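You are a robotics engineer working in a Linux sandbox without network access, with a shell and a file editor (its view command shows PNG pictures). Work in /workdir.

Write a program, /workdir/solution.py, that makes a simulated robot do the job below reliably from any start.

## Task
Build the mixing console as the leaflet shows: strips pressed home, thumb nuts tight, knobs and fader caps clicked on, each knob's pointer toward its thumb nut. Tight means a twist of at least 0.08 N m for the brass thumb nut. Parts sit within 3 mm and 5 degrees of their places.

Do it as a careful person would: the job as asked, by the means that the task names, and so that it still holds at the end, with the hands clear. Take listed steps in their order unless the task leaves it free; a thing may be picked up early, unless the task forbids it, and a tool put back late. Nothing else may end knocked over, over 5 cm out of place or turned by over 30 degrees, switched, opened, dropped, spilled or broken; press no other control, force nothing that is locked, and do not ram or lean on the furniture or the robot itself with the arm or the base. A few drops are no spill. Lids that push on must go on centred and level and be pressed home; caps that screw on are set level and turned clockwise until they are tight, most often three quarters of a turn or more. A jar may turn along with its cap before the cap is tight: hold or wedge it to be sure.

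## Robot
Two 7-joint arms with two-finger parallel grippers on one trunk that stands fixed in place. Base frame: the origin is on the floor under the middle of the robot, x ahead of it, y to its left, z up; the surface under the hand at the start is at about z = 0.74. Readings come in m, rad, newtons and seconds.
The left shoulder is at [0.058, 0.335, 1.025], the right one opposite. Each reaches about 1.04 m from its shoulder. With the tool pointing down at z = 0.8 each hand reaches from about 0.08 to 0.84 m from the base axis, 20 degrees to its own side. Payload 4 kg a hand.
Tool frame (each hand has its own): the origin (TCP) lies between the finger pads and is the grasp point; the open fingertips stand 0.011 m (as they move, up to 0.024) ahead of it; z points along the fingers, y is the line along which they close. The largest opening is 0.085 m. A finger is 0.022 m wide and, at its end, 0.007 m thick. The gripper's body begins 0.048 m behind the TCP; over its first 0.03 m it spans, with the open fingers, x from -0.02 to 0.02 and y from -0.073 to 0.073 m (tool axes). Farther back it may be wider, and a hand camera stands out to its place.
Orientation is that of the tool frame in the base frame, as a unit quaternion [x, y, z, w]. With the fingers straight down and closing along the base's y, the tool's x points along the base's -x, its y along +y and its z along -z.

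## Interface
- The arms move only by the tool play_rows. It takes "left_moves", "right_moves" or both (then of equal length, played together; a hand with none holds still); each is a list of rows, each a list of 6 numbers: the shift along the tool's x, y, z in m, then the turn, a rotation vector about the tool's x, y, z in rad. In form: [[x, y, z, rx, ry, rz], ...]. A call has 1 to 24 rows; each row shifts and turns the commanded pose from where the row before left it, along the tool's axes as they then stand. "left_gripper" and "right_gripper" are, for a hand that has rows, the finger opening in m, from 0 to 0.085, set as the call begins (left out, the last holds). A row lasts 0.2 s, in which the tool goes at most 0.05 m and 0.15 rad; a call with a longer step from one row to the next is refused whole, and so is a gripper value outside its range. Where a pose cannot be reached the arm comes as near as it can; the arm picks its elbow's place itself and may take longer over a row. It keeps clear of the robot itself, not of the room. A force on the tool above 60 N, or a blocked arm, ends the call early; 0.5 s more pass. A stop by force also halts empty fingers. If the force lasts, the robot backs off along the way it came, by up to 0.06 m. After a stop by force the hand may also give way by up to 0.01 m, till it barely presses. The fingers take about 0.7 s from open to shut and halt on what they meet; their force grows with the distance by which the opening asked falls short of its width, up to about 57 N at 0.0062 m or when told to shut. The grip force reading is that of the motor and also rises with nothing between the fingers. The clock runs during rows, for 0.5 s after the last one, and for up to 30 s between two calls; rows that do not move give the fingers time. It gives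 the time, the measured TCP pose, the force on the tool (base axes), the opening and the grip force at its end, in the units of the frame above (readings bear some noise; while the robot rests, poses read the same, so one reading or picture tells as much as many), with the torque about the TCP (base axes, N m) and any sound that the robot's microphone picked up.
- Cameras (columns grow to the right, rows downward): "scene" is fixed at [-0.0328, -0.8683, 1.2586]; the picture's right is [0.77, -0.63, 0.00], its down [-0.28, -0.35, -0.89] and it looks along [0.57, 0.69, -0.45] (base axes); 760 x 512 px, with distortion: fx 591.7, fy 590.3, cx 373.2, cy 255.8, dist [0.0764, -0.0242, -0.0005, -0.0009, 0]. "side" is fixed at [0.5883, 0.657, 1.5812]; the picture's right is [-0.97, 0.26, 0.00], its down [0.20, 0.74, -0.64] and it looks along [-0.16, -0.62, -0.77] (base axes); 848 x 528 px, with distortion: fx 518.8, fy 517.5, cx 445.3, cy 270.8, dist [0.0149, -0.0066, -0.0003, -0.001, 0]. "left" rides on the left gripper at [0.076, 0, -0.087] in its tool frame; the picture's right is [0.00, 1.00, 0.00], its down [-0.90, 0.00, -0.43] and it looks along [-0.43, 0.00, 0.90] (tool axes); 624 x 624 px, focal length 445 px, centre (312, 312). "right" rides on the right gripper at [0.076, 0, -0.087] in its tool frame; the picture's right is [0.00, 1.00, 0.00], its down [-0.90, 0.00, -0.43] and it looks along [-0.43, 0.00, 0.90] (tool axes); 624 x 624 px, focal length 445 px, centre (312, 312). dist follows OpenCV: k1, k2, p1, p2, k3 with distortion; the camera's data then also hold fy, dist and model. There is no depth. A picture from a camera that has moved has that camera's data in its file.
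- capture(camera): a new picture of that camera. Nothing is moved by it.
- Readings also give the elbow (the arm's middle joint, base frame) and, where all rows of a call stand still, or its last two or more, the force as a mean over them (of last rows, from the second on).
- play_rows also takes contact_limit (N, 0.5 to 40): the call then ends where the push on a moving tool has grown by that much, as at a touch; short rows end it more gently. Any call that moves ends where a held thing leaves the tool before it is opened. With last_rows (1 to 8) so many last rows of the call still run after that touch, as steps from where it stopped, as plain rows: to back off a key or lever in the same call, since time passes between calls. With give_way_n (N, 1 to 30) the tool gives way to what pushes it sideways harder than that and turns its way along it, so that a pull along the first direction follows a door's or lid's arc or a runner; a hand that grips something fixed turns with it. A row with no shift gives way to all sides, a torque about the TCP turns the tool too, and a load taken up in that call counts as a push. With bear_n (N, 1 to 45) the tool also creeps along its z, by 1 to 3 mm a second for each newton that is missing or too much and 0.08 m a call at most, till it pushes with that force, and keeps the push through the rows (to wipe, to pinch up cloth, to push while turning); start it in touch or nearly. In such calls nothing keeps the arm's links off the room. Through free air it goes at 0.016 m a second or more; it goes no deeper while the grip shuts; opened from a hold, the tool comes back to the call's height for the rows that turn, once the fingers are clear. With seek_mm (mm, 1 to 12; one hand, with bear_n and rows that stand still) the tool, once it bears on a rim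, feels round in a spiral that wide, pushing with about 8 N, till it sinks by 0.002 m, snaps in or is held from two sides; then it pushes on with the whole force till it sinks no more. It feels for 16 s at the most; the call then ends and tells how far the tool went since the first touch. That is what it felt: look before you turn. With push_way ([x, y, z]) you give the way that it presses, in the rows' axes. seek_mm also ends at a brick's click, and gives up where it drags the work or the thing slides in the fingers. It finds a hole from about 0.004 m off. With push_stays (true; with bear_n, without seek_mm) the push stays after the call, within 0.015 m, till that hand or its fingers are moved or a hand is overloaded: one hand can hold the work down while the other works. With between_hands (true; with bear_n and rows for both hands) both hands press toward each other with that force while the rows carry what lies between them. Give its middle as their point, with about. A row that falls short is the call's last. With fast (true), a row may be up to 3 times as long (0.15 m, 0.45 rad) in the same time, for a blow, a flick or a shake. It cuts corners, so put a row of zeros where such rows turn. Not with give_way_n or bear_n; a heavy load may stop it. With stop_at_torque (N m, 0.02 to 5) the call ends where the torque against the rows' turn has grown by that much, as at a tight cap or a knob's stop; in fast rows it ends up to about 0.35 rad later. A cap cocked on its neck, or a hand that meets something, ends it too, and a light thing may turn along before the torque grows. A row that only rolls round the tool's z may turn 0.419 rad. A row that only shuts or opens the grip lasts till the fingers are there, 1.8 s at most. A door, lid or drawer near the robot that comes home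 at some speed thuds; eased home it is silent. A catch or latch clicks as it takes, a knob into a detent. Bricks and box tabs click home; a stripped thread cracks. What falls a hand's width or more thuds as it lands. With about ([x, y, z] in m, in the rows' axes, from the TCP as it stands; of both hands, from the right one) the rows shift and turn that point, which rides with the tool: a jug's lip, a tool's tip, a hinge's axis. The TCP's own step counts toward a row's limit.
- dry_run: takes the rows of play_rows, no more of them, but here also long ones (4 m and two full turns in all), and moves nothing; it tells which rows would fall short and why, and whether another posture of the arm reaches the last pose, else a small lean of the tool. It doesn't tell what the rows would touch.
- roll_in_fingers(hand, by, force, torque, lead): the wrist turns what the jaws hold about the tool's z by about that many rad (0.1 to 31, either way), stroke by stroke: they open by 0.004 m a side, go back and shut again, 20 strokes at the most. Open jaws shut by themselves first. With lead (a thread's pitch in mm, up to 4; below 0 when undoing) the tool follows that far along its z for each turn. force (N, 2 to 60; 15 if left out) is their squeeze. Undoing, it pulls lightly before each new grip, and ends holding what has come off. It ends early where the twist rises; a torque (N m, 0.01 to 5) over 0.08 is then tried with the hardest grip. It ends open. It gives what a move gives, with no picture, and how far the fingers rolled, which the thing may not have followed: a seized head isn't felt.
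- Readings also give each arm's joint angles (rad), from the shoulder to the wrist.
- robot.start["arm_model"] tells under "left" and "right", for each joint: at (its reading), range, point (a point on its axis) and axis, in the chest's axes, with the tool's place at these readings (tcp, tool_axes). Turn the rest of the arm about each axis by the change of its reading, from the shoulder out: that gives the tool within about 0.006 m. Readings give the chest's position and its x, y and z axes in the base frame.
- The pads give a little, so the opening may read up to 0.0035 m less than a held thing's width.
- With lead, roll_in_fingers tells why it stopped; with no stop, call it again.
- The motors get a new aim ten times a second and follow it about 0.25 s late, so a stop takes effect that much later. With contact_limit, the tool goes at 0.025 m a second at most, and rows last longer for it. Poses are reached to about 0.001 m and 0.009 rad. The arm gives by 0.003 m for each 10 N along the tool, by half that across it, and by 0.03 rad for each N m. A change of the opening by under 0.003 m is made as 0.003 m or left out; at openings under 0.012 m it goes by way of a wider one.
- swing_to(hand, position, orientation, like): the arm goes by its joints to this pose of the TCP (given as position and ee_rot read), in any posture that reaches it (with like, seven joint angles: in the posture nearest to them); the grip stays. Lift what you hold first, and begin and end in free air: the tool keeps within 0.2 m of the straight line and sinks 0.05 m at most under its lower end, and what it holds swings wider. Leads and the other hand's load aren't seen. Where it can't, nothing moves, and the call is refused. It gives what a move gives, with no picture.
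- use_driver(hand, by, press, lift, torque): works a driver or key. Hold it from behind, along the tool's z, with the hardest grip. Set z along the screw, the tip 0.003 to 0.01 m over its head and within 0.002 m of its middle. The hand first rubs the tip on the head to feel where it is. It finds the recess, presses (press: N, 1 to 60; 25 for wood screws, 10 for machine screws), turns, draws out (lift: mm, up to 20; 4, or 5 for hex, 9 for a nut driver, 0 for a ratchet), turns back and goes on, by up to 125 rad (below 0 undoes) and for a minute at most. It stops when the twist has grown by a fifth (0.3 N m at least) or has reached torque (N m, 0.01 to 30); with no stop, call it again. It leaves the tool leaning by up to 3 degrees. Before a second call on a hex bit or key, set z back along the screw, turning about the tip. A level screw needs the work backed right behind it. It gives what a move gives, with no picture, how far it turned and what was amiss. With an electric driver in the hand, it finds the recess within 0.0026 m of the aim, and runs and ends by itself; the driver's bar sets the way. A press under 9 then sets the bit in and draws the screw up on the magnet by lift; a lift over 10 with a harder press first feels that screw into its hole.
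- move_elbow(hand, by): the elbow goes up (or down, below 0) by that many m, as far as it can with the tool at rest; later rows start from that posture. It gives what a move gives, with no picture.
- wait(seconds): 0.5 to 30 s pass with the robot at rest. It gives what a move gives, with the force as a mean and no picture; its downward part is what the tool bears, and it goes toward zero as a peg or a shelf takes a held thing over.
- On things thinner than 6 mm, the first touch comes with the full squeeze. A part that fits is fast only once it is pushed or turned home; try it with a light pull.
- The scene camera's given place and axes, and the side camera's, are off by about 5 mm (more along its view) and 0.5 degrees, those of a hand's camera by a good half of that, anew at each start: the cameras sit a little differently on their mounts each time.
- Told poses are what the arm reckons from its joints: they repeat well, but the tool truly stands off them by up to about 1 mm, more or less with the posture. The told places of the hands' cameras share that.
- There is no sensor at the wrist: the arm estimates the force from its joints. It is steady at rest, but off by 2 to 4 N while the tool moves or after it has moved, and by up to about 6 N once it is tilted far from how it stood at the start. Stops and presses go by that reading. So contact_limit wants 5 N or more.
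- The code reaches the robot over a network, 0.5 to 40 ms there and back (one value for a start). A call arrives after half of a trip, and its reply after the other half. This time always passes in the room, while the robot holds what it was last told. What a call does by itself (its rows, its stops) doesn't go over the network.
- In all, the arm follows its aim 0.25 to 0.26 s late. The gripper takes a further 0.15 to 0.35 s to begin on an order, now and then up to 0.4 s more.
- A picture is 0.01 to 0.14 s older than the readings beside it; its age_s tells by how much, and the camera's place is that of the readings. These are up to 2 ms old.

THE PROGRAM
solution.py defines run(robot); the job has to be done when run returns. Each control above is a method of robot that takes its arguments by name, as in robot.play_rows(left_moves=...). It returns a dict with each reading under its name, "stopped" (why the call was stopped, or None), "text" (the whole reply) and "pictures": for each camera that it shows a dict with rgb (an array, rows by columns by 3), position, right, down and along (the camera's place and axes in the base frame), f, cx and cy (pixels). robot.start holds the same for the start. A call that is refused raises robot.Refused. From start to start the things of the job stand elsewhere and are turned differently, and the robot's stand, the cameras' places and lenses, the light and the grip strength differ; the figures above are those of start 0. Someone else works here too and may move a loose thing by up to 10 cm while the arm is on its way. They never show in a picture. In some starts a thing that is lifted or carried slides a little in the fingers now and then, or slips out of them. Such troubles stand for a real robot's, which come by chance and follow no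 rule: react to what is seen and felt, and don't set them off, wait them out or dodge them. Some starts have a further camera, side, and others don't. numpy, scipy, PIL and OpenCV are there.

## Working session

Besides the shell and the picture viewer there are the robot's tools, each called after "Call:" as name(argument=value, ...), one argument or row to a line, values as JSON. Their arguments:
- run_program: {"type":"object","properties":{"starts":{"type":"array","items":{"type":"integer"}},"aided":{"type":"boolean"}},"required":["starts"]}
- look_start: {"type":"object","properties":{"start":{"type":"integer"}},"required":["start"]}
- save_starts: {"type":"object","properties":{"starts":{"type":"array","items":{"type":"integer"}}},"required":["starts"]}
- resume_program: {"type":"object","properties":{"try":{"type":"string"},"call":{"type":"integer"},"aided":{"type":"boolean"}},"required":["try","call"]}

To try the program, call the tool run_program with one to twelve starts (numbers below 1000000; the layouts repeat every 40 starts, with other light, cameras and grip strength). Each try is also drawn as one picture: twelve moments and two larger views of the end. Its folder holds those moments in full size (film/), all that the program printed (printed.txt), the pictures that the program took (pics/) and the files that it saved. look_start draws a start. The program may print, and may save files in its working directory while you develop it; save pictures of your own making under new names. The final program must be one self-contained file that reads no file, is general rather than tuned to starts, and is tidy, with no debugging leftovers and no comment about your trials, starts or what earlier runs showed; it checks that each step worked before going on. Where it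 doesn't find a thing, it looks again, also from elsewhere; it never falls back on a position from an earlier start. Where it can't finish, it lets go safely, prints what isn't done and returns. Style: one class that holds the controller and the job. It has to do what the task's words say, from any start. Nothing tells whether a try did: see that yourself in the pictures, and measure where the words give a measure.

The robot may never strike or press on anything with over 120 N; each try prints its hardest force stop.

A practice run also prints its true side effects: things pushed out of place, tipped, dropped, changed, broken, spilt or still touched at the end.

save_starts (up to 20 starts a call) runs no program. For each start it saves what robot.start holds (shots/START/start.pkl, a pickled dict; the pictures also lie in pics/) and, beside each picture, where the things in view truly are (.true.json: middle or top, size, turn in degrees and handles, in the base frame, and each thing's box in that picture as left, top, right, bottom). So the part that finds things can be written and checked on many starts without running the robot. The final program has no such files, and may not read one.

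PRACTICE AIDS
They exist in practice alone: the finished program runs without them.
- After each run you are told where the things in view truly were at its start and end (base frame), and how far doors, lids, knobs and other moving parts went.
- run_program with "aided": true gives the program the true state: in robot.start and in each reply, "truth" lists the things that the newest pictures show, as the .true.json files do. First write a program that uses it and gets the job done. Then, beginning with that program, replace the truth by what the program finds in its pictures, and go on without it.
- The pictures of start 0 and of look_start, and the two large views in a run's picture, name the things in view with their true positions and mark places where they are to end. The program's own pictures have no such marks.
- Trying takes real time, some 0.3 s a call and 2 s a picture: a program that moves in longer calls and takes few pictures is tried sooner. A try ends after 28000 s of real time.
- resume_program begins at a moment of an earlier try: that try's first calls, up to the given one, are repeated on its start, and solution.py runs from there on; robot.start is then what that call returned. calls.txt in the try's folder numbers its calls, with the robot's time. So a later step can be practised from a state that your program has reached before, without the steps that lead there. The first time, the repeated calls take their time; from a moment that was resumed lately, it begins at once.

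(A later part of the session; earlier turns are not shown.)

```bash
cd /workdir; wc -l src/*.py; grep -n "def " src/*.py | head -200
```

```text
   329 src/a_shapes.py
   167 src/b_vision.py
   483 src/c_find.py
   362 src/d_plan.py
   716 src/e_job.py
  2057 total
src/a_shapes.py:51:def rotation(vector):
src/a_shapes.py:55:def rotation_vector(matrix):
src/a_shapes.py:59:def yawed(angle):
src/a_shapes.py:63:def unit(vector):
src/a_shapes.py:67:def wrapped(angle):
src/a_shapes.py:71:def pose(axes=np.eye(3), origin=(0.0, 0.0, 0.0)):
src/a_shapes.py:77:def shifted(frame, shift):
src/a_shapes.py:81:def inverse(frame):
src/a_shapes.py:85:def apply(frame, points):
src/a_shapes.py:89:def box(x, y, z, paint, is_round=False):
src/a_shapes.py:95:def around(middle, size):
src/a_shapes.py:99:def disc(x, y, diameter, z, paint):
src/a_shapes.py:103:def console_solids():
src/a_shapes.py:116:def strip_solids(colour):
src/a_shapes.py:128:def part_solids(kind, colour):
src/a_shapes.py:142:def leaflet_solids():
src/a_shapes.py:148:def tip_reach(opening):
src/a_shapes.py:153:def hand_solids(opening):
src/a_shapes.py:165:def outline_samples(solids, spacing):
src/a_shapes.py:186:def surface_samples(solids):
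src/a_shapes.py:201:def shape(kind, variant=None):
src/a_shapes.py:213:def seat_of(kind, bay):
src/a_shapes.py:219:def make_thing(kind, colour, frame):
src/a_shapes.py:223:def moved(thing, frame):
src/a_shapes.py:227:def hue(kind, colour):
src/a_shapes.py:232:def middle(thing):
src/a_shapes.py:236:def turned(thing, turn, pivot, shift=0):
src/a_shapes.py:241:def handle(thing):
src/a_shapes.py:246:def undersides(kind):
src/a_shapes.py:253:def lying_on(underside):
src/a_shapes.py:258:def is_upright(thing):
src/a_shapes.py:262:def clearance(thing):
src/a_shapes.py:267:def sag(part):
src/a_shapes.py:272:def resting(kind, colour, axes, place, level=TABLE_Z):
src/a_shapes.py:279:def ray_lengths(origin, rays, centres, halves, rounds):
src/a_shapes.py:296:def cast(eye, rays, things):
src/a_shapes.py:315:def distance_to(points, things, limit=0.03):
src/b_vision.py:11:def tones_of(rgb):
src/b_vision.py:16:def told_camera(picture):
src/b_vision.py:21:def table_tone(pictures):
src/b_vision.py:28:def make_view(picture, mount, tone, hand):
src/b_vision.py:41:def project(view, points):
src/b_vision.py:46:def rays_through(view, pixels):
src/b_vision.py:51:def on_level(view, pixels, height):
src/b_vision.py:56:def inside(view, pixels, margin=0):
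src/b_vision.py:60:def sample(image, pixels):
src/b_vision.py:65:def nearest(view, pixels):
src/b_vision.py:70:def visible_share(view, thing, others):
src/b_vision.py:77:def contour(thing, eye):
src/b_vision.py:91:def find_edges(view, group, others, reach):
src/b_vision.py:128:def fit_edges(views, group, others, slack, reaches=(10, 5, 3), axes=np.eye(3), mount_slack=(0,) * 6):
src/b_vision.py:139:    def placed():
src/c_find.py:12:def evidence_table():
src/c_find.py:19:def patch(view, points, count):
src/c_find.py:28:def scorer(view, points, others, count=2500):
src/c_find.py:36:    def score(thing):
src/c_find.py:44:def cube(centre, half):
src/c_find.py:48:def blobs(mask):
src/c_find.py:65:def scale_at(view, point):
src/c_find.py:70:def brush(view, size):
src/c_find.py:76:def bay_labels(view):
src/c_find.py:89:def find_console(views):
src/c_find.py:103:def find_leaflet(views, others):
src/c_find.py:131:def stray_masks(view, others):
src/c_find.py:147:def level_under(view, pixel, height, console):
src/c_find.py:153:def triangulate(views, colour, place, others):
src/c_find.py:167:def climb(thing, score, steps):
src/c_find.py:184:def end_for_end(strip):
src/c_find.py:188:def strip_scorer(views, place, others):
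src/c_find.py:193:def strip_at(colour, axes, pixel, view, level):
src/c_find.py:199:def best_strip(guesses, views, others, steps):
src/c_find.py:211:def find_strip(views, colour, others):
src/c_find.py:235:def inspect_strip(views, colour, place, others):
src/c_find.py:249:def examine_strip(view, strip, others):
src/c_find.py:257:def faces(part, eye, rays):
src/c_find.py:271:def view_meter(view, centre, colour, others):
src/c_find.py:287:    def filled(regions):
src/c_find.py:295:    def mismatch(part):
src/c_find.py:308:def mismatch_meter(views, centre, colour, others):
src/c_find.py:313:def spun(part, angle):
src/c_find.py:317:def aim_pointer(views, knob):
src/c_find.py:331:def collar_doubt(views, part):
src/c_find.py:343:def part_guesses(views, colour, kinds, place, level, others, postures=None):
src/c_find.py:362:def part_blobs(view, others):
src/c_find.py:378:def on_table(place):
src/c_find.py:382:def identify(view, blob, kinds, others):
src/c_find.py:390:def range_doubt(view, place):
src/c_find.py:394:def inspect_part(views, colour, kinds, place, others):
src/c_find.py:406:def is_gone(view, part, things):
src/c_find.py:419:def examine_part(view, part, kinds, others):
src/c_find.py:440:def repointed(view, part):
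src/c_find.py:448:def trued(view, part, fit):
src/c_find.py:463:def fit_in_hand(view, part, others):
src/c_find.py:480:def fit_seated(view, part, others):
src/d_plan.py:19:def backed(frames, distance):
src/d_plan.py:24:def posture(hand, frames):
src/d_plan.py:41:def strain(hand, frames):
src/d_plan.py:51:def working_strain(hand, frames, height=HOVER):
src/d_plan.py:57:def crowding(frame, opening, others):
src/d_plan.py:64:def blindness(frame, part, others):
src/d_plan.py:71:def grasp_pair(closing, along, tip, width, play, rests, cost=0.0, final=False):
src/d_plan.py:82:def strip_grasps():
src/d_plan.py:103:def part_grasps(kind):
src/d_plan.py:131:def grasps(kind):
src/d_plan.py:141:def fitting_options(kind, goal, others):
src/d_plan.py:153:def picking_options(part, choices, others, effort, count):
src/d_plan.py:170:def plan_cells(points):
src/d_plan.py:175:def height_plan(things):
src/d_plan.py:183:def free_rests(part, underside, bench, others):
src/d_plan.py:199:def plan_rest(part, picks, onward, underside, bench, others):
src/d_plan.py:217:def rolling(hand, start, goal):
src/d_plan.py:221:def plan_relay(part, rank, fittings, bench, others, effort):
src/d_plan.py:236:def plan_part(part, goal, fixed, loose, bench, effort):
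src/d_plan.py:253:def plan_drag(part, others, effort):
src/d_plan.py:278:def tool_frame(numbers):
src/d_plan.py:283:def tool_numbers(frame):
src/d_plan.py:289:def aloft(hand, frame, load, floor):
src/d_plan.py:303:def plan_route(hand, start, goal, roll, load, floor, tall, carrying):
src/d_plan.py:335:def vantage(hand, point, distance, roll, others):
src/d_plan.py:346:def worst_stretch(console_frames):
src/d_plan.py:352:def plan_console(console, home, others):
src/e_job.py:19:def name_of(kind, bay):
src/e_job.py:23:def family(kind, colour):
src/e_job.py:28:def without(things, thing):
src/e_job.py:32:def is_near(frame, other, distance, angle):
src/e_job.py:40:    def __init__(self, robot):
src/e_job.py:54:    def call(self, control, **arguments):
src/e_job.py:61:    def tool(self):
src/e_job.py:65:    def roll(self, hand):
src/e_job.py:68:    def opening(self):
src/e_job.py:71:    def force(self):
src/e_job.py:74:    def play(self, rows, opening=None, **options):
src/e_job.py:86:    def check_hold(self):
src/e_job.py:96:    def glide(self, frames, opening=None, stride=0.048, **options):
src/e_job.py:106:    def nudge(self, shift):
src/e_job.py:110:    def settle(self, frame):
src/e_job.py:118:    def feel(self, frame, limit=6.0, stride=0.004):
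src/e_job.py:122:    def grip(self, opening):
src/e_job.py:125:    def load(self, opening=0):
src/e_job.py:132:    def floor(self):
src/e_job.py:137:    def travel(self, goal, opening=None):
src/e_job.py:150:    def straighten(self):
src/e_job.py:158:    def park(self):
src/e_job.py:163:    def use(self, hand):
src/e_job.py:168:    def effort(self, hand, frames):
src/e_job.py:175:    def assembly(self):
src/e_job.py:178:    def fixed(self):
src/e_job.py:181:    def large_things(self):
src/e_job.py:184:    def picture(self):
src/e_job.py:188:    def look(self):
src/e_job.py:192:    def look_at(self, point, distance, roll):
src/e_job.py:203:    def rolls(self):
src/e_job.py:207:    def sweep(self, hand, poses, ahead):
src/e_job.py:217:    def calibrate(self, hand, views):
src/e_job.py:234:    def survey(self):
src/e_job.py:251:    def wanted(self, colour):
src/e_job.py:256:    def candidates(self, kind, bay):
src/e_job.py:261:    def surplus(self, kind, bay):
src/e_job.py:266:    def lose_track(self, place):
src/e_job.py:269:    def take_in(self, views):
src/e_job.py:287:    def inspect(self, part):
src/e_job.py:305:    def clear_doubts(self, seats):
src/e_job.py:315:    def search(self, seats, rolls=(0, 2.1, -2.1)):
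src/e_job.py:329:    def locate_console(self, view):
src/e_job.py:338:    def recover_console(self):
src/e_job.py:351:    def examine(self, part):
src/e_job.py:369:    def pick(self, part, plan):
src/e_job.py:400:    def drag(self, part):
src/e_job.py:416:    def let_go(self, play):
src/e_job.py:422:    def leave(self, frame):
src/e_job.py:429:    def set_down(self, rest):
src/e_job.py:439:    def put_aside(self):
src/e_job.py:447:    def put_down(self):
src/e_job.py:452:    def measure_held(self, view):
src/e_job.py:460:    def seat_in(self, view, kind, bay, others):
src/e_job.py:470:    def aim(self, bay):
src/e_job.py:485:    def height_over(self, frame):
src/e_job.py:488:    def insert(self, bay):
src/e_job.py:519:    def press(self, limit):
src/e_job.py:531:    def press_top(self, part):
src/e_job.py:541:    def press_strips(self):
src/e_job.py:552:    def screw(self, nut):
src/e_job.py:565:    def drive_home(self, bay):
src/e_job.py:581:    def check_seat(self, part, bay):
src/e_job.py:599:    def twist(self, frame, width, angle):
src/e_job.py:608:    def bring(self, kind, bay):
src/e_job.py:638:    def back_off(self):
src/e_job.py:645:    def empty_hand(self):
src/e_job.py:650:    def draw_console_near(self):
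src/e_job.py:671:    def haul(self, wall, goal):
src/e_job.py:681:    def attempt(self, action, *seat):
src/e_job.py:690:    def fill(self, kind, bay):
src/e_job.py:701:    def build(self):
src/e_job.py:715:def run(robot):
```

```bash
cd /workdir; cat src/e_job.py | sed -n 1,380p
```

```text
# The job

# Left-hand poses (x, y, z, forward lean, spin) from which its camera covers its half of the bench.
SURVEY = ((0.60, 0.14, 1.12, 0.12, 0.0), (0.63, 0.35, 1.12, 0.12, 0.45), (0.44, 0.34, 1.15, -0.15, 0.6))
SEARCH_SPOTS = [(x, y) for row, y in enumerate((0.5, 0.17, -0.17, -0.5)) for x in (0.35, 0.6, 0.85)[::(-1) ** row]]
ELBOW_UP = [0.0, 0.5, 0.0, 1.5, 0.0, 1.2, 2.2]
GRIPPED_PUSH, FULL_PUSH = 27.0, 47.0  # N; under more than the first, a small part slides between the fingers.
PUSH_GIVE = 0.65 * MM  # The most that the arm gives for each newton.
GRIP_GIVE = 0.08  # rad by which the console lags behind the fingers that turn it.
NUT_TORQUE = 0.16  # N m, twice what counts as tight.
POINTER_SLACK = 0.04  # rad
MOST_TILT = 0.2  # rad by which a part that is to be fitted may have tipped between the fingers.
PATIENCE = 4500.0  # s after which nothing is tried any more.
OVERREACH = 3.5 * MM  # A grasp that turns a small part over is shallow, so the hand aims a little past it.


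def name_of(kind, bay):
    return f"thumb nut of the {COLOURS[bay]} strip" if kind == "nut" else f"{COLOURS[bay]} {kind}"


def family(kind, colour):
    """What a part has in common with those that it may be mistaken for."""
    return hue(kind, colour), kind == "strip"


def without(things, thing):
    return [other for other in things if other is not thing]


def is_near(frame, other, distance, angle):
    change = inverse(frame) @ other
    return np.linalg.norm(change[:3, 3]) < distance and np.linalg.norm(rotation_vector(change[:3, :3])) < angle


class ConsoleBuilder:
    """Drives the two arms, one at a time, and keeps a map of where every thing is."""

    def __init__(self, robot):
        self.robot, self.state = robot, robot.start
        self.hand = None
        self.snaps = 0  # How many more snaps than pops were heard since a part was brought to its seat.
        self.popped = False  # Whether a fit was heard to come loose.
        self.mounts, self.tones = {hand: np.eye(4) for hand in HANDS}, {}
        self.console = self.leaflet = self.bench = self.held = None
        self.loose, self.fitted = [], {}
        self.lead = None  # Where a part was last lost from the map.
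        self.blanks = []  # Places where a close look showed nothing.
        self.misgrips = []  # Tool poses at which a grip failed.

    # Moving

    def call(self, control, **arguments):
        self.state = getattr(self.robot, control)(**arguments)
        heard = "".join(line for line in self.state["text"].splitlines() if line.startswith("heard"))
        self.snaps += heard.count("snap") - heard.count("pop")
        self.popped |= "pop" in heard
        return self.state

    def tool(self):
        axes = Rotation.from_quat(self.state[self.hand + "_ee_rot"]).as_matrix()
        return pose(axes, self.state[self.hand + "_position"])

    def roll(self, hand):
        return self.state[hand + "_joint angles"][6] * (1 if hand == "left" else -1)

    def opening(self):
        return round(max(self.state[self.hand + "_width"], 0), 3)

    def force(self):
        return np.array(self.state[self.hand + "_wrist_force"])

    def play(self, rows, opening=None, **options):
        """Plays rows on the working hand, in as many calls as they need; False if it was stopped."""
        if opening is not None:
            options[self.hand + "_gripper"] = float(opening)
        for first in range(0, len(rows), 24):
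            options[self.hand + "_moves"] = np.array(rows[first:first + 24], float).tolist()
            stopped = self.call("play_rows", **options)["stopped"]
            self.check_hold()
            if stopped:
                return False
        return True

    def check_hold(self):
        """Raises if the held part has left the fingers or turned over between them."""
        gone = "left the tool" in self.state["text"] or self.opening() < 3 * MM
        if self.held and (gone or abs(self.opening() - self.held.width) > 3 * MM):
            kind, self.held.width, self.held.sure = self.held.kind, self.opening(), False
            if gone:
                self.held = None
                self.lose_track(self.tool()[:3, 3])
            raise RuntimeError(f"the {kind} has slipped")

    def glide(self, frames, opening=None, stride=0.048, **options):
        """Moves the tool straight from pose to pose; False if it was stopped."""
        rows, here = [], self.tool()
        for frame in frames:
            shift, turn = frame[:3, 3] - here[:3, 3], rotation_vector(here[:3, :3].T @ frame[:3, :3])
            count = int(max(np.linalg.norm(shift) / stride, np.linalg.norm(turn) / 0.148)) + 1
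            rows += [np.r_[shift @ here[:3, :3] @ rotation(turn * i / count), turn] / count for i in range(count)]
            here = frame
        return self.play(rows, opening, **options)

    def nudge(self, shift):
        """Shifts the tool's aim, which a blocked tool turns into a push."""
        return self.play([np.r_[shift @ self.tool()[:3, :3], 0, 0, 0]])

    def settle(self, frame):
        """Brings the tool to a pose nearby, as exactly as it will go across the fingers."""
        for _ in range(3):
            self.glide([frame])
            frame = backed(frame, (inverse(self.tool()) @ frame)[2, 3])
            if is_near(self.tool(), frame, 0.3 * MM, 0.005):
                break

    def feel(self, frame, limit=6.0, stride=0.004):
        """Moves slowly to a pose; False if the tool met something on the way."""
        return self.glide([frame], stride=stride, contact_limit=limit)

    def grip(self, opening):
        self.play([np.zeros(6)], opening)

    def load(self, opening=0):
        """Points on the hand and on what it holds, in the tool's frame."""
        points = shape("hand", max(self.opening(), opening)).surface
        if not self.held:
            return points
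        return np.vstack([points, apply(self.held.frame, self.held.shape.surface) + sag(self.held) * UP])

    def floor(self):
        """A plan of the heights over the table that the hand and its load have to keep."""
        heights = height_plan(self.assembly() + self.loose if self.console else [])
        return np.maximum(cv2.dilate(heights, np.ones((9, 9), np.uint8)) + 0.009, 0.026 if self.held else 0.095)

    def travel(self, goal, opening=None):
        """Takes the tool to a pose by a route over all things, and checks that it got there."""
        for attempt in range(2):
            if attempt or self.state[self.hand + "_joint angles"][1] < 0:
                self.straighten()
            route = plan_route(self.hand, self.tool(), goal, self.roll(self.hand), self.load(opening or 0),
                               self.floor(), [self.leaflet] if self.leaflet else [], self.held is not None)
            if route and not self.glide(route, opening, 0.034 if self.held else 0.048):
                raise RuntimeError("the hand met something on its way")
            if is_near(self.tool(), goal, 5 * MM, 0.04):
                return
        raise RuntimeError("the hand did not get to where it was sent")

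    def straighten(self):
        """Brings the arm into the posture that the plans assume, high over the bench."""
        side = np.sign(SHOULDERS[self.hand][1])
        frame = tool_frame([0.56, side * 0.3, 1.1, 0, 0, side * 0.9])
        self.glide([shifted(self.tool(), np.clip(frame[2, 3] - self.tool()[2, 3], 0, 0.15) * UP)])
        self.call("swing_to", hand=self.hand, position=frame[:3, 3].tolist(), like=ELBOW_UP,
                  orientation=Rotation.from_matrix(frame[:3, :3]).as_quat().tolist())

    def park(self):
        """Takes the working hand out to its own side."""
        place = np.array([0.47, np.sign(SHOULDERS[self.hand][1]) * 0.6, 0.98])
        self.travel(vantage(self.hand, place, 0, np.clip(self.roll(self.hand), -1.5, 1.5), []))

    def use(self, hand):
        if self.hand not in (None, hand):
            self.park()
        self.hand = hand

    def effort(self, hand, frames):
        """A cost for getting a hand to poses, and for gripping where that has failed before."""
        repeats = sum(np.abs((frames - failed) * [1, 1, 1, 25]).max((-1, -2)) < 0.3 for failed in self.misgrips)
        return 0.8 * (hand != self.hand) + 0.1 * np.abs(posture(hand, frames).roll - self.roll(hand)) + 4 * repeats

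    # Looking

    def assembly(self):
        return [self.console] + [moved(part, self.console.frame @ part.frame) for part in self.fitted.values()]

    def fixed(self):
        return self.assembly() + ([self.leaflet] if self.leaflet else [])

    def large_things(self):
        return self.fixed() + [part for part in self.loose if part.kind == "strip"]

    def picture(self):
        picture = self.robot.capture(camera=self.hand)["pictures"][self.hand]
        return picture, make_thing("hand", self.opening(), self.tool())

    def look(self):
        picture, hand = self.picture()
        return make_view(picture, self.mounts[self.hand], self.tones[self.hand], hand)

    def look_at(self, point, distance, roll):
        """A view of a place by whichever hand has the easier way there, or None."""
        frames = {hand: vantage(hand, point, distance, roll, self.large_things())
                  for hand in ([self.hand] if self.held else HANDS)}
        hands = [hand for hand in frames if frames[hand] is not None]
        if not hands:
            return None
        self.use(min(hands, key=lambda hand: self.effort(hand, frames[hand]) + 8 * frames[hand][2, 2]))
        self.travel(frames[self.hand], None if self.held else 0.085)
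        return self.look()

    def rolls(self):
        """Wrist rolls for views from three sides, the nearest first."""
        return np.array([2.1, 0, -2.1]) * np.copysign(1, self.roll(self.hand))

    def sweep(self, hand, poses, ahead):
        """Views of the bench from one hand; they also give the table's tone in its camera."""
        self.hand, side = hand, np.sign(SHOULDERS[hand][1])
        shots = [self.picture()]
        for x, y, z, lean, spin in poses:
            self.travel(tool_frame([x + ahead, side * y, z, 0, -lean, side * spin]), 0.085)
            shots.append(self.picture())
        self.tones[hand] = table_tone([picture for picture, _ in shots])
        return [make_view(picture, self.mounts[hand], self.tones[hand], fingers) for picture, fingers in shots]

    def calibrate(self, hand, views):
        """Finds how the hand's camera really sits, from views of the console at three wrist rolls."""
        self.use(hand)
        views = list(views)
        for distance in (0.17, 0.22):
            for roll in self.rolls():
                frame = vantage(hand, middle(self.console) + 0.02 * UP, distance, roll, self.fixed())
                if frame is not None:
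                    self.travel(frame)
                    views.append(self.look())
            fit = fit_edges(views, [self.console], [], [0.006, 0.006, 0, 0, 0, 0.02], (16, 9, 5, 3),
                            mount_slack=[0.005] * 3 + [0.01] * 3)
            if fit.share > 0.45:
                self.console, self.mounts[hand] = moved(self.console, fit.frame), self.mounts[hand] @ fit.mount
                return [moved(view, view.frame @ fit.mount) for view in views]
        raise RuntimeError(f"the {hand} camera's views of the console do not agree")

    def survey(self):
        """Finds the console and the leaflet, calibrates the cameras and maps the parts."""
        for ahead in (0, -0.06):
            views = {"right": self.sweep("right", SURVEY, ahead), "left": self.sweep("left", SURVEY[::-1], ahead)}
            self.console = find_console(views["left"] + views["right"])
            if self.console:
                break
            self.park()
        else:
            raise RuntimeError("the console is not in sight")
        self.leaflet = find_leaflet(views["left"] + views["right"], [self.console])
        self.hand = "right"
        self.take_in(self.calibrate("left", views["left"]) + self.calibrate("right", views["right"]))
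        self.search(SEATS, rolls=(0,))
        corners = np.vstack([apply(thing.frame, thing.shape.corners) for thing in [self.console, *self.loose]])
        self.bench = cv2.convexHull(corners[:, :2].astype(np.float32))[:, 0].astype(float)

    def wanted(self, colour):
        """The kinds of small part that show in a colour and are still to be fitted."""
        return [kind for kind in PARTS
                if any(hue(kind, bay) == colour and (kind, bay) not in self.fitted for bay in COLOURS)]

    def candidates(self, kind, bay):
        """The parts in the map that would do for a seat: those on the console first, then the nearest."""
        parts = [part for part in self.loose if part.sure and part.kind == kind and part.colour in (bay, None)]
        return sorted(parts, key=lambda part: np.linalg.norm(middle(part) - self.tool()[:3, 3]) - 100 * clearance(part))

    def surplus(self, kind, bay):
        """How many more parts of a sort the map holds than are still needed."""
        bays = COLOURS if kind == "nut" else [bay]
        return len(self.candidates(kind, bay)) - sum((kind, other) not in self.fitted for other in bays)

    def lose_track(self, place):
        self.lead, self.blanks = place, []

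    def take_in(self, views):
        """Brings the map up to date: forgets parts that are gone, and adds or corrects those in view."""
        for view in views:
            self.loose = [part for part in self.loose if not is_gone(view, part, self.fixed() + self.loose)]
        for colour in set(COLOURS) - {thing.colour for thing in self.large_things() if thing.kind == "strip"}:
            strip = find_strip(views, colour, self.large_things())
            self.loose += [strip] if strip else []
        for view in views:
            for blob in part_blobs(view, self.large_things()):
                old = [part for part in self.loose if family(part.kind, part.colour) == (blob.colour, False)
                       and np.linalg.norm((middle(part) - blob.place)[:2]) < 0.015]
                fresh = all(np.linalg.norm(blank - blob.place) > 0.015 for blank in self.blanks)
                clearer = all(part.doubt > 0.05 + range_doubt(view, blob.place) for part in old)
                if self.wanted(blob.colour) and fresh and clearer:
                    new = identify(view, blob, self.wanted(blob.colour), self.large_things())
                    if all(new.doubt < part.doubt for part in old):
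                        self.loose = reduce(without, old, self.loose) + [new]

    def inspect(self, part):
        """Looks closely at a doubtful part from three sides, and corrects the map."""
        place, colour, is_strip = handle(part), *family(part.kind, part.colour)
        rolls = [*self.rolls(), *self.rolls()[::-2] / 2]
        looks = (self.look_at(place, distance + 0.06 * is_strip, roll) for distance in (0.1, 0.18) for roll in rolls)
        views = list(islice(filter(None, looks), 3))
        self.loose = without(self.loose, part)
        others, seen = self.fixed() + [other for other in self.loose if other.sure], None
        if views and is_strip:
            seen = inspect_strip(views, colour, place, others)
        elif views and self.wanted(colour):
            seen = inspect_part(views, colour, self.wanted(colour), place, others)
        if seen is None:
            self.blanks.append(place)
            return
        seen.sure, seen.doubt = True, 0
        self.loose = [other for other in self.loose if np.linalg.norm(handle(other) - handle(seen)) > 0.012] + [seen]

    def clear_doubts(self, seats):
        """Inspects what may be mistaken in the map while parts for these seats are lacking; False if some still are."""
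        while True:
            lacking = {family(*seat) for seat in seats if self.surplus(*seat) < 0}
            suspects = [part for part in self.loose if family(part.kind, part.colour) in lacking
                        and (not part.sure or part.doubt > 0 and self.surplus(part.kind, part.colour) > 0)]
            if not suspects:
                return not lacking
            self.inspect(min(suspects, key=lambda part: (part.sure, np.linalg.norm(middle(part) - self.tool()[:3, 3]))))

    def search(self, seats, rolls=(0, 2.1, -2.1)):
        """Looks for lacking parts: round the place where one was lost, then over the whole bench from other sides."""
        looks = list(product(rolls, SEARCH_SPOTS))
        if self.lead is not None:
            near = sorted(SEARCH_SPOTS, key=lambda spot: np.linalg.norm(spot - self.lead[:2]))[:3]
            looks = [*product(self.rolls(), [self.lead[:2]]), *product(rolls, near), *looks]
        for roll, spot in looks:
            if self.clear_doubts(seats):
                return
            view = self.look_at(np.r_[spot, TABLE_Z], 0.26, roll)
            if view is not None:
                self.take_in([view])
        self.clear_doubts(seats)

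    def locate_console(self, view):
        """Measures the console's pose anew; False if the view does not show it where it was."""
        others = self.loose + ([moved(self.held, view.hand.frame @ self.held.frame)] if self.held else [])
        fit = fit_edges([view], self.assembly(), others, [0.003, 0.003, 0.001, 0, 0, 0.01], (12, 6, 3))
        if fit.count < 80 or fit.share < 0.42:
            return False
        self.console = moved(self.console, fit.frame)
        return True

    def recover_console(self):
        """Looks at the console from afar, in case it has moved."""
        for roll in self.rolls():
            view = self.look_at(middle(self.console), 0.28, roll)
            found, mapped = view and find_console([view]), self.console
            if found:
                found = moved(found, shifted(found.frame, UP * (TABLE_Z - found.frame[2, 3])))
                self.console = mapped if is_near(found.frame, mapped.frame, 5 * MM, 0.04) else found
                if self.locate_console(view):
                    return self.take_in([] if self.held else [view])
                self.console = mapped
        raise RuntimeError("the console is not where it was")

    def examine(self, part):
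        """Measures a loose part from where the hand is; None if it does not lie as the map has it."""
        view, others = self.look(), self.fixed() + without(self.loose, part)
        if part.kind == "strip":
            seen = examine_strip(view, part, others)
        else:
            seen = examine_part(view, part, self.wanted(hue(part.kind, part.colour)), others)
        if seen is None:
            part.sure, part.doubt = False, 0
            self.lose_track(handle(part))
        else:
            seen.doubt = 0
            self.loose = without(self.loose, part) + [seen]
        self.take_in([view])
        return seen

    # Handling

    def pick(self, part, plan):
        """Grips a part; False if it lies otherwise than planned, so that a new plan is needed."""
        self.use(plan.hand)
        grasp, expected = plan.grasp, part.frame @ plan.grasp.frame
        self.travel(backed(expected, HOVER), grasp.opening)
        part = self.examine(part)
        if part is None:
            self.misgrips.append(expected)
        if part is None or not is_near(expected, part.frame @ grasp.frame, 0.012, 0.25):
            return False
        frame = part.frame @ grasp.frame
        if part.kind != "strip" and len(grasp.rests) > 1:
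```

```bash
cd /workdir; cat src/e_job.py | sed -n 380,716p
```

```text
        if part.kind != "strip" and len(grasp.rests) > 1:
            frame = shifted(frame, OVERREACH * frame[:3, 2] * [1, 1, 0])
        self.glide([backed(frame, HOVER), backed(frame, 0.045)])
        self.settle(backed(frame, 0.022))
        if self.feel(frame) or is_near(self.tool(), frame, 2.5 * MM, 0.05):
            self.grip(0)
            if abs(self.opening() - grasp.width) < 1.8 * MM:
                self.loose = without(self.loose, part)
                shortfall = (inverse(self.tool()) @ frame)[:3, 3] * [1, 0, 1]
                self.held = moved(part, shifted(inverse(grasp.frame), shortfall))
                self.held.width, self.held.grasp = self.opening(), grasp
                return True
            self.grip(grasp.opening)
        self.misgrips.append(frame)
        self.glide([backed(frame, HOVER)])
        part = self.examine(part)
        if part is not None:
            part.sure = False
        return False

    def drag(self, part):
        """Slides a hemmed-in part into the open, with the closed fingertips on it; False if there is no way."""
        plan = plan_drag(part, self.fixed() + without(self.loose, part), self.effort)
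        if plan is None:
            return False
        self.use(plan.hand)
        self.travel(backed(plan.touch, HOVER), 0)
        self.settle(backed(plan.touch, 0.012))
        self.feel(backed(plan.touch, -0.003))
        start = self.tool()
        self.feel(shifted(start, plan.shift - MM * UP), 12.0)
        part.frame = shifted(part.frame, (self.tool() - start)[:3, 3] * [1, 1, 0])
        self.lose_track(middle(part))
        self.glide([backed(self.tool(), HOVER)])
        return True

    def let_go(self, play):
        """Opens the fingers a little and draws the hand back along them."""
        width, self.held = self.held.width, None
        self.grip(width + play)
        self.glide([backed(self.tool(), 0.045)])

    def leave(self, frame):
        """Lets go of the held part, which stays loose in this pose."""
        self.loose.append(moved(self.held, frame))
        if not self.held.sure:
            self.lose_track(frame[:3, 3])
        self.let_go(self.held.grasp.opening - self.held.grasp.width)

    def set_down(self, rest):
        """Puts the held part on the bench."""
        self.travel(shifted(rest, (0.026 + sag(self.held)) * UP) @ inverse(self.held.frame))
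        if self.held.kind == "strip" and self.held.sure:
            self.measure_held(self.look())
        if self.held.sure:
            self.glide([shifted(rest, 0.01 * UP) @ inverse(self.held.frame)])
        self.feel(shifted(rest, -0.004 * UP) @ inverse(self.held.frame), 5.0, 0.002)
        self.leave(rest)

    def put_aside(self):
        """Puts the held part on a free place of the bench, if there is one."""
        part, choice = moved(self.held, self.tool() @ self.held.frame), [(0, self.hand, self.held.grasp)]
        for underside in self.held.grasp.rests.values():
            plan = plan_rest(part, choice, choice, underside, self.bench, self.fixed() + self.loose)
            if plan is not None:
                return self.set_down(plan.rest)

    def put_down(self):
        """Lowers the held part where it is until it touches, and lets go."""
        self.feel(shifted(self.tool(), -clearance(moved(self.held, self.tool() @ self.held.frame)) * UP))
        self.leave(self.tool() @ self.held.frame)

    def measure_held(self, view):
        """Measures how the part sits in the fingers; if few of its edges agree, that is no longer sure."""
        tool = view.hand.frame
        fit = fit_in_hand(view, moved(self.held, tool @ self.held.frame), self.fixed() + self.loose)
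        self.held.sure = fit.share > 0.4
        if self.held.sure:
            self.held = moved(self.held, inverse(tool) @ fit.frame)

    def seat_in(self, view, kind, bay, others):
        """The pose of a seat; that of a knob or cap is taken from its own strip, as a view shows it."""
        seat = self.console.frame @ seat_of(kind, bay)
        if kind in ("strip", "nut"):
            return seat
        assembly = self.assembly()
        strip = next(thing for thing in assembly if (thing.kind, thing.colour) == ("strip", bay))
        fit = fit_edges([view], [strip], without(assembly, strip) + others, [0.3 * MM, 0.3 * MM, 0, 0, 0, 0.002], (3,))
        return fit.frame @ inverse(strip.frame) @ seat

    def aim(self, bay):
        """From one picture of both: the tool pose that puts the held part into its seat."""
        view = self.look()
        located = self.locate_console(view)
        self.measure_held(view)
        if not self.held.sure or self.held.frame[2, 2] > -np.cos(MOST_TILT):
            raise RuntimeError(f"the {self.held.kind} sits askew in the fingers")
        if not located:
            raise RuntimeError("the console has moved")
        part = moved(self.held, view.hand.frame @ self.held.frame)
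        seat = self.seat_in(view, part.kind, bay, [part])
        if part.kind == "nut":
            seat = pose(yawed(np.arctan2(part.frame[1, 0], part.frame[0, 0])), seat[:3, 3])
        return seat @ inverse(self.held.frame)

    def height_over(self, frame):
        return self.tool()[2, 3] - frame[2, 3]

    def insert(self, bay):
        """Lowers the held part into its bay or onto its stud, shaft or lever, and pushes on what snaps in."""
        kind, entry = self.held.kind, ENTRY[self.held.kind]
        goal = self.console.frame @ seat_of(kind, bay) @ inverse(self.held.frame)
        self.travel(aloft(self.hand, goal, self.load(), self.floor()))
        self.feel(shifted(goal, (entry + 0.006) * UP), stride=0.006)
        entered, misses, self.snaps = min(entry - 2.4 * MM, 0.009), 0, 0
        for _ in range(20):
            goal = self.aim(bay)
            error = np.linalg.norm((goal - self.tool())[:2, 3]) + 0.06 * np.linalg.norm((goal - self.tool())[:2, 0])
            reach, angle = 0.5 * MM * np.sqrt(max(misses - 1, 0)), 2.4 * misses
            goal = shifted(goal, reach * np.array([np.cos(angle), np.sin(angle), 0]))
            self.settle(shifted(goal, (entry + 0.003) * UP))
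            if error > 0.003 + reach:
                continue
            self.feel(shifted(goal, -0.001 * UP), 8.0)
            if entered < self.height_over(goal) < entry - 0.9 * MM:
                self.feel(shifted(self.tool(), -self.height_over(goal) * UP), 12.0)
            if self.height_over(goal) < entered:
                if kind == "nut":
                    return
                self.press(FULL_PUSH if kind == "strip" else GRIPPED_PUSH)
                if self.snaps > 0 or self.height_over(goal) < 3.5 * MM:
                    return
            early = self.height_over(goal) - entry
            self.glide([shifted(self.tool(), (0.004 + max(-early, 0)) * UP)])
            misses += 1
            if early > 2 * MM:
                self.held, misses = moved(self.held, shifted(self.held.frame, early * UP)), 0
        raise RuntimeError(f"the {kind} does not go on")

    def press(self, limit):
        """Pushes straight down, harder step by step, until something snaps home; then eases off."""
        rest, start, aim = self.force(), self.tool()[:3, 3], np.zeros(3)
        while self.snaps < 1 and self.force()[2] - rest[2] < limit and -aim[2] < 0.012 + 1.3 * limit * PUSH_GIVE:
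            step = np.r_[(self.force() - rest)[:2] * 0.3 * MM, -3 * MM]
            aim += step
            if not self.nudge(step):
                return
        load = self.force()[2] - rest[2]
        if load > 3:
            self.nudge((self.tool()[:3, 3] - start - aim) * (1 - 3 / load))

    def press_top(self, part):
        """Pushes a part into its seat with the closed fingertips."""
        top = apply(part.frame, np.array([0, TAB_Y * MM * (part.kind == "strip"), part.shape.corners[-1, 2]]))
        frame = pose(yawed(tool_numbers(self.tool())[5]) @ DOWN, top + tip_reach(0) * UP)
        self.grip(0)
        self.settle(shifted(frame, 0.01 * UP))
        self.feel(shifted(frame, -0.002 * UP))
        self.press(FULL_PUSH)
        self.glide([backed(self.tool(), 0.03)], 0.03)

    def press_strips(self):
        """Presses the fitted strips once more, as a push from the side may have popped one out."""
        for strip in self.assembly()[1:]:
            if strip.kind == "strip":
                _, hand, grasp = fitting_options("strip", strip.frame, [])[0]
                self.use(hand)
                self.travel(backed(strip.frame @ grasp.frame, 0.045), 0)
                self.snaps = 0
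                self.press_top(strip)
        self.popped = False

    def screw(self, nut):
        """Turns the held nut down its stud into this pose and lets go; True if it is tight."""
        self.held, place = None, (nut.frame @ nut.grasp.frame)[:3, 3] + 3 * MM * UP
        for _ in range(5):
            self.call("roll_in_fingers", hand=self.hand, by=31.0, force=20.0, torque=NUT_TORQUE, lead=1.0)
            tight = "rose to the torque" in self.state["text"]
            if tight or self.opening() < 3 * MM:
                break
            self.glide([tool_frame([*place, 0, 0, tool_numbers(self.tool())[5]])])  # The hand drifts as it rolls.
        self.grip(PARTS["nut"].width * MM + 0.008)
        self.glide([backed(self.tool(), 0.045)])
        return tight

    def drive_home(self, bay):
        """Lets go of the held part, which sits on its seat, once it is screwed or pressed home, and checks it."""
        part = moved(self.held, self.console.frame @ seat_of(self.held.kind, bay))
        if part.kind == "nut":
            home = self.screw(part)
        else:
            self.let_go(0.008)
            if self.snaps < 1:
                self.press_top(part)
            home = self.snaps > 0
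        if not home:
            part.sure = False
            self.loose.append(part)
            raise RuntimeError(f"the {part.kind} did not go home")
        self.check_seat(part, bay)

    def check_seat(self, part, bay):
        """Looks whether a part sits in its seat, and turns a knob until its pointer is right."""
        for _ in range(4):
            view = self.look()
            self.locate_console(view)
            seat = self.seat_in(view, part.kind, bay, [part])
            fit = fit_seated(view, moved(part, seat), self.assembly() + self.loose)
            error = inverse(seat) @ fit.frame
            if fit.share < 0.35 or np.linalg.norm(error[:3, 3]) > 3.5 * MM:
                self.lose_track(seat[:3, 3])
                raise RuntimeError(f"the {part.kind} is not in its seat")
            turn = np.arctan2(error[1, 0], error[0, 0])
            if "knob" not in part.kind or abs(turn) < POINTER_SLACK:
                self.fitted[part.kind, bay] = moved(part, seat_of(part.kind, bay))
                return
            self.twist(seat @ part.grasp.frame, part.grasp.width, np.clip(-turn, -0.35, 0.35))
        raise RuntimeError("its pointer is not toward the thumb nut")

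    def twist(self, frame, width, angle):
        """Grips a fitted knob at a tool pose and turns it."""
        self.settle(backed(frame, 0.022))
        self.feel(frame)
        self.grip(0)
        self.glide([pose(yawed(angle) @ self.tool()[:3, :3], self.tool()[:3, 3])])
        self.grip(width + 0.008)
        self.glide([backed(self.tool(), 0.045)])

    def bring(self, kind, bay):
        """Fetches a part, by way of other places on the bench if need be, and fits it."""
        for _ in range(10):
            seat = self.console.frame @ seat_of(kind, bay)
            if not fitting_options(kind, seat, self.fixed()):
                raise RuntimeError("the hands cannot get at its seat")
            self.search([(kind, bay)])
            parts = self.candidates(kind, bay)
            plans = ((part, plan_part(part, seat, self.fixed(), self.loose, self.bench, self.effort)) for part in parts)
            part, plan = next(((part, plan) for part, plan in plans if plan), (None, None))
            if plan is None:
                for part in parts:
                    part.sure = False
                if not any(self.drag(part) for part in parts):
                    raise RuntimeError("the hands cannot get at it" if parts else "it is not in sight")
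            elif not self.pick(part, plan):
                continue
            elif self.feel(shifted(self.tool(), 0.02 * UP), 15.0, 0.01):
                if plan.rest is None:
                    self.insert(bay)
                    return self.drive_home(bay)
                self.set_down(plan.rest)
            elif np.linalg.norm((part.frame - seat)[:2, 3]) < 3 * MM and is_upright(part):
                self.snaps = 1  # It lies in its seat and holds against a pull.
                return self.drive_home(bay)
            else:
                self.misgrips.append(self.tool())
                self.leave(part.frame)
        raise RuntimeError("it could not be picked up")

    def back_off(self):
        """After a failure: gets the hand free and makes sure of the console."""
        self.glide([shifted(self.tool(), (0.005 if self.held else 0.05) * UP)])
        if self.held and not self.held.sure:
            self.empty_hand()
        self.recover_console()

    def empty_hand(self):
        for release in (self.put_aside, self.put_down):
            if self.held:
                self.attempt(release)

    def draw_console_near(self):
        """Slides the console a little by a wall between its bays, if the arms would not reach all its seats."""
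        home = self.console.frame
        for _ in range(3):
            if worst_stretch(self.console.frame) < FULL_STRETCH - 6 * MM:
                return
            goal = plan_console(self.console, home, self.loose)
            walls = [pose(yawed(flip) @ DOWN, (x * MM, y * MM, 0.062))
                     for x, y, flip in product((-69, -27, 15), (-40, -5, 30), (np.pi / 2, -np.pi / 2))]
            _, hand, wall = min(((max(working_strain(hand, frame @ wall) for frame in (self.console.frame, goal))
                                  + 30 * np.linalg.norm(wall[:2, 3]), hand, wall) for hand in HANDS for wall in walls),
                                key=lambda option: option[0])
            self.use(hand)
            self.travel(backed(self.console.frame @ wall, HOVER), 0.022)
            if self.locate_console(self.look()):
                self.settle(backed(self.console.frame @ wall, 0.02))
                if self.feel(self.console.frame @ wall):
                    self.haul(wall, goal)
                self.glide([backed(self.tool(), 0.05)])
            self.recover_console()

    def haul(self, wall, goal):
        """Grips the console by a wall and slides it to a pose, making up for what the arm and the fingers give."""
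        turn = rotation_vector(goal[:3, :3] @ self.console.frame[:3, :3].T)[2]
        frame = goal @ wall
        self.grip(0)
        for _ in range(3):
            self.glide([pose(yawed(np.clip(turn, -GRIP_GIVE, GRIP_GIVE)) @ frame[:3, :3], frame[:3, 3])], stride=0.004)
        self.console = moved(self.console, goal)
        self.grip(0.022)

    def attempt(self, action, *seat):
        """Runs an action; if it fails in any way, says why and gives False."""
        try:
            action(*seat)
            return True
        except Exception as trouble:
            print(f"{name_of(*seat)}: {trouble}" if seat else trouble)
            return False

    def fill(self, kind, bay):
        """Tries a few times to fill one seat, and ends with an empty hand."""
        for _ in range(8):
            if (kind, bay) in self.fitted or self.state["time_s"] > PATIENCE:
                return
            if not self.attempt(self.bring, kind, bay):
                self.attempt(self.back_off)
                self.empty_hand()
            if self.popped and not self.held:
                self.attempt(self.press_strips)

    def build(self):
        """Does the leaflet's steps in their order and says what is left undone."""
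        if self.attempt(self.survey) or self.attempt(self.park) and self.attempt(self.survey):
            self.attempt(self.draw_console_near)
            for kind in STEPS:
                for bay in COLOURS:
                    self.fill(kind, bay)
                if any((kind, bay) not in self.fitted for bay in COLOURS):
                    break
        self.attempt(self.park)
        undone = [name_of(*seat) for seat in SEATS if seat not in self.fitted]
        print("Not done: " + ", ".join(undone) if undone else "The console is built.")


def run(robot):
    ConsoleBuilder(robot).build()
```

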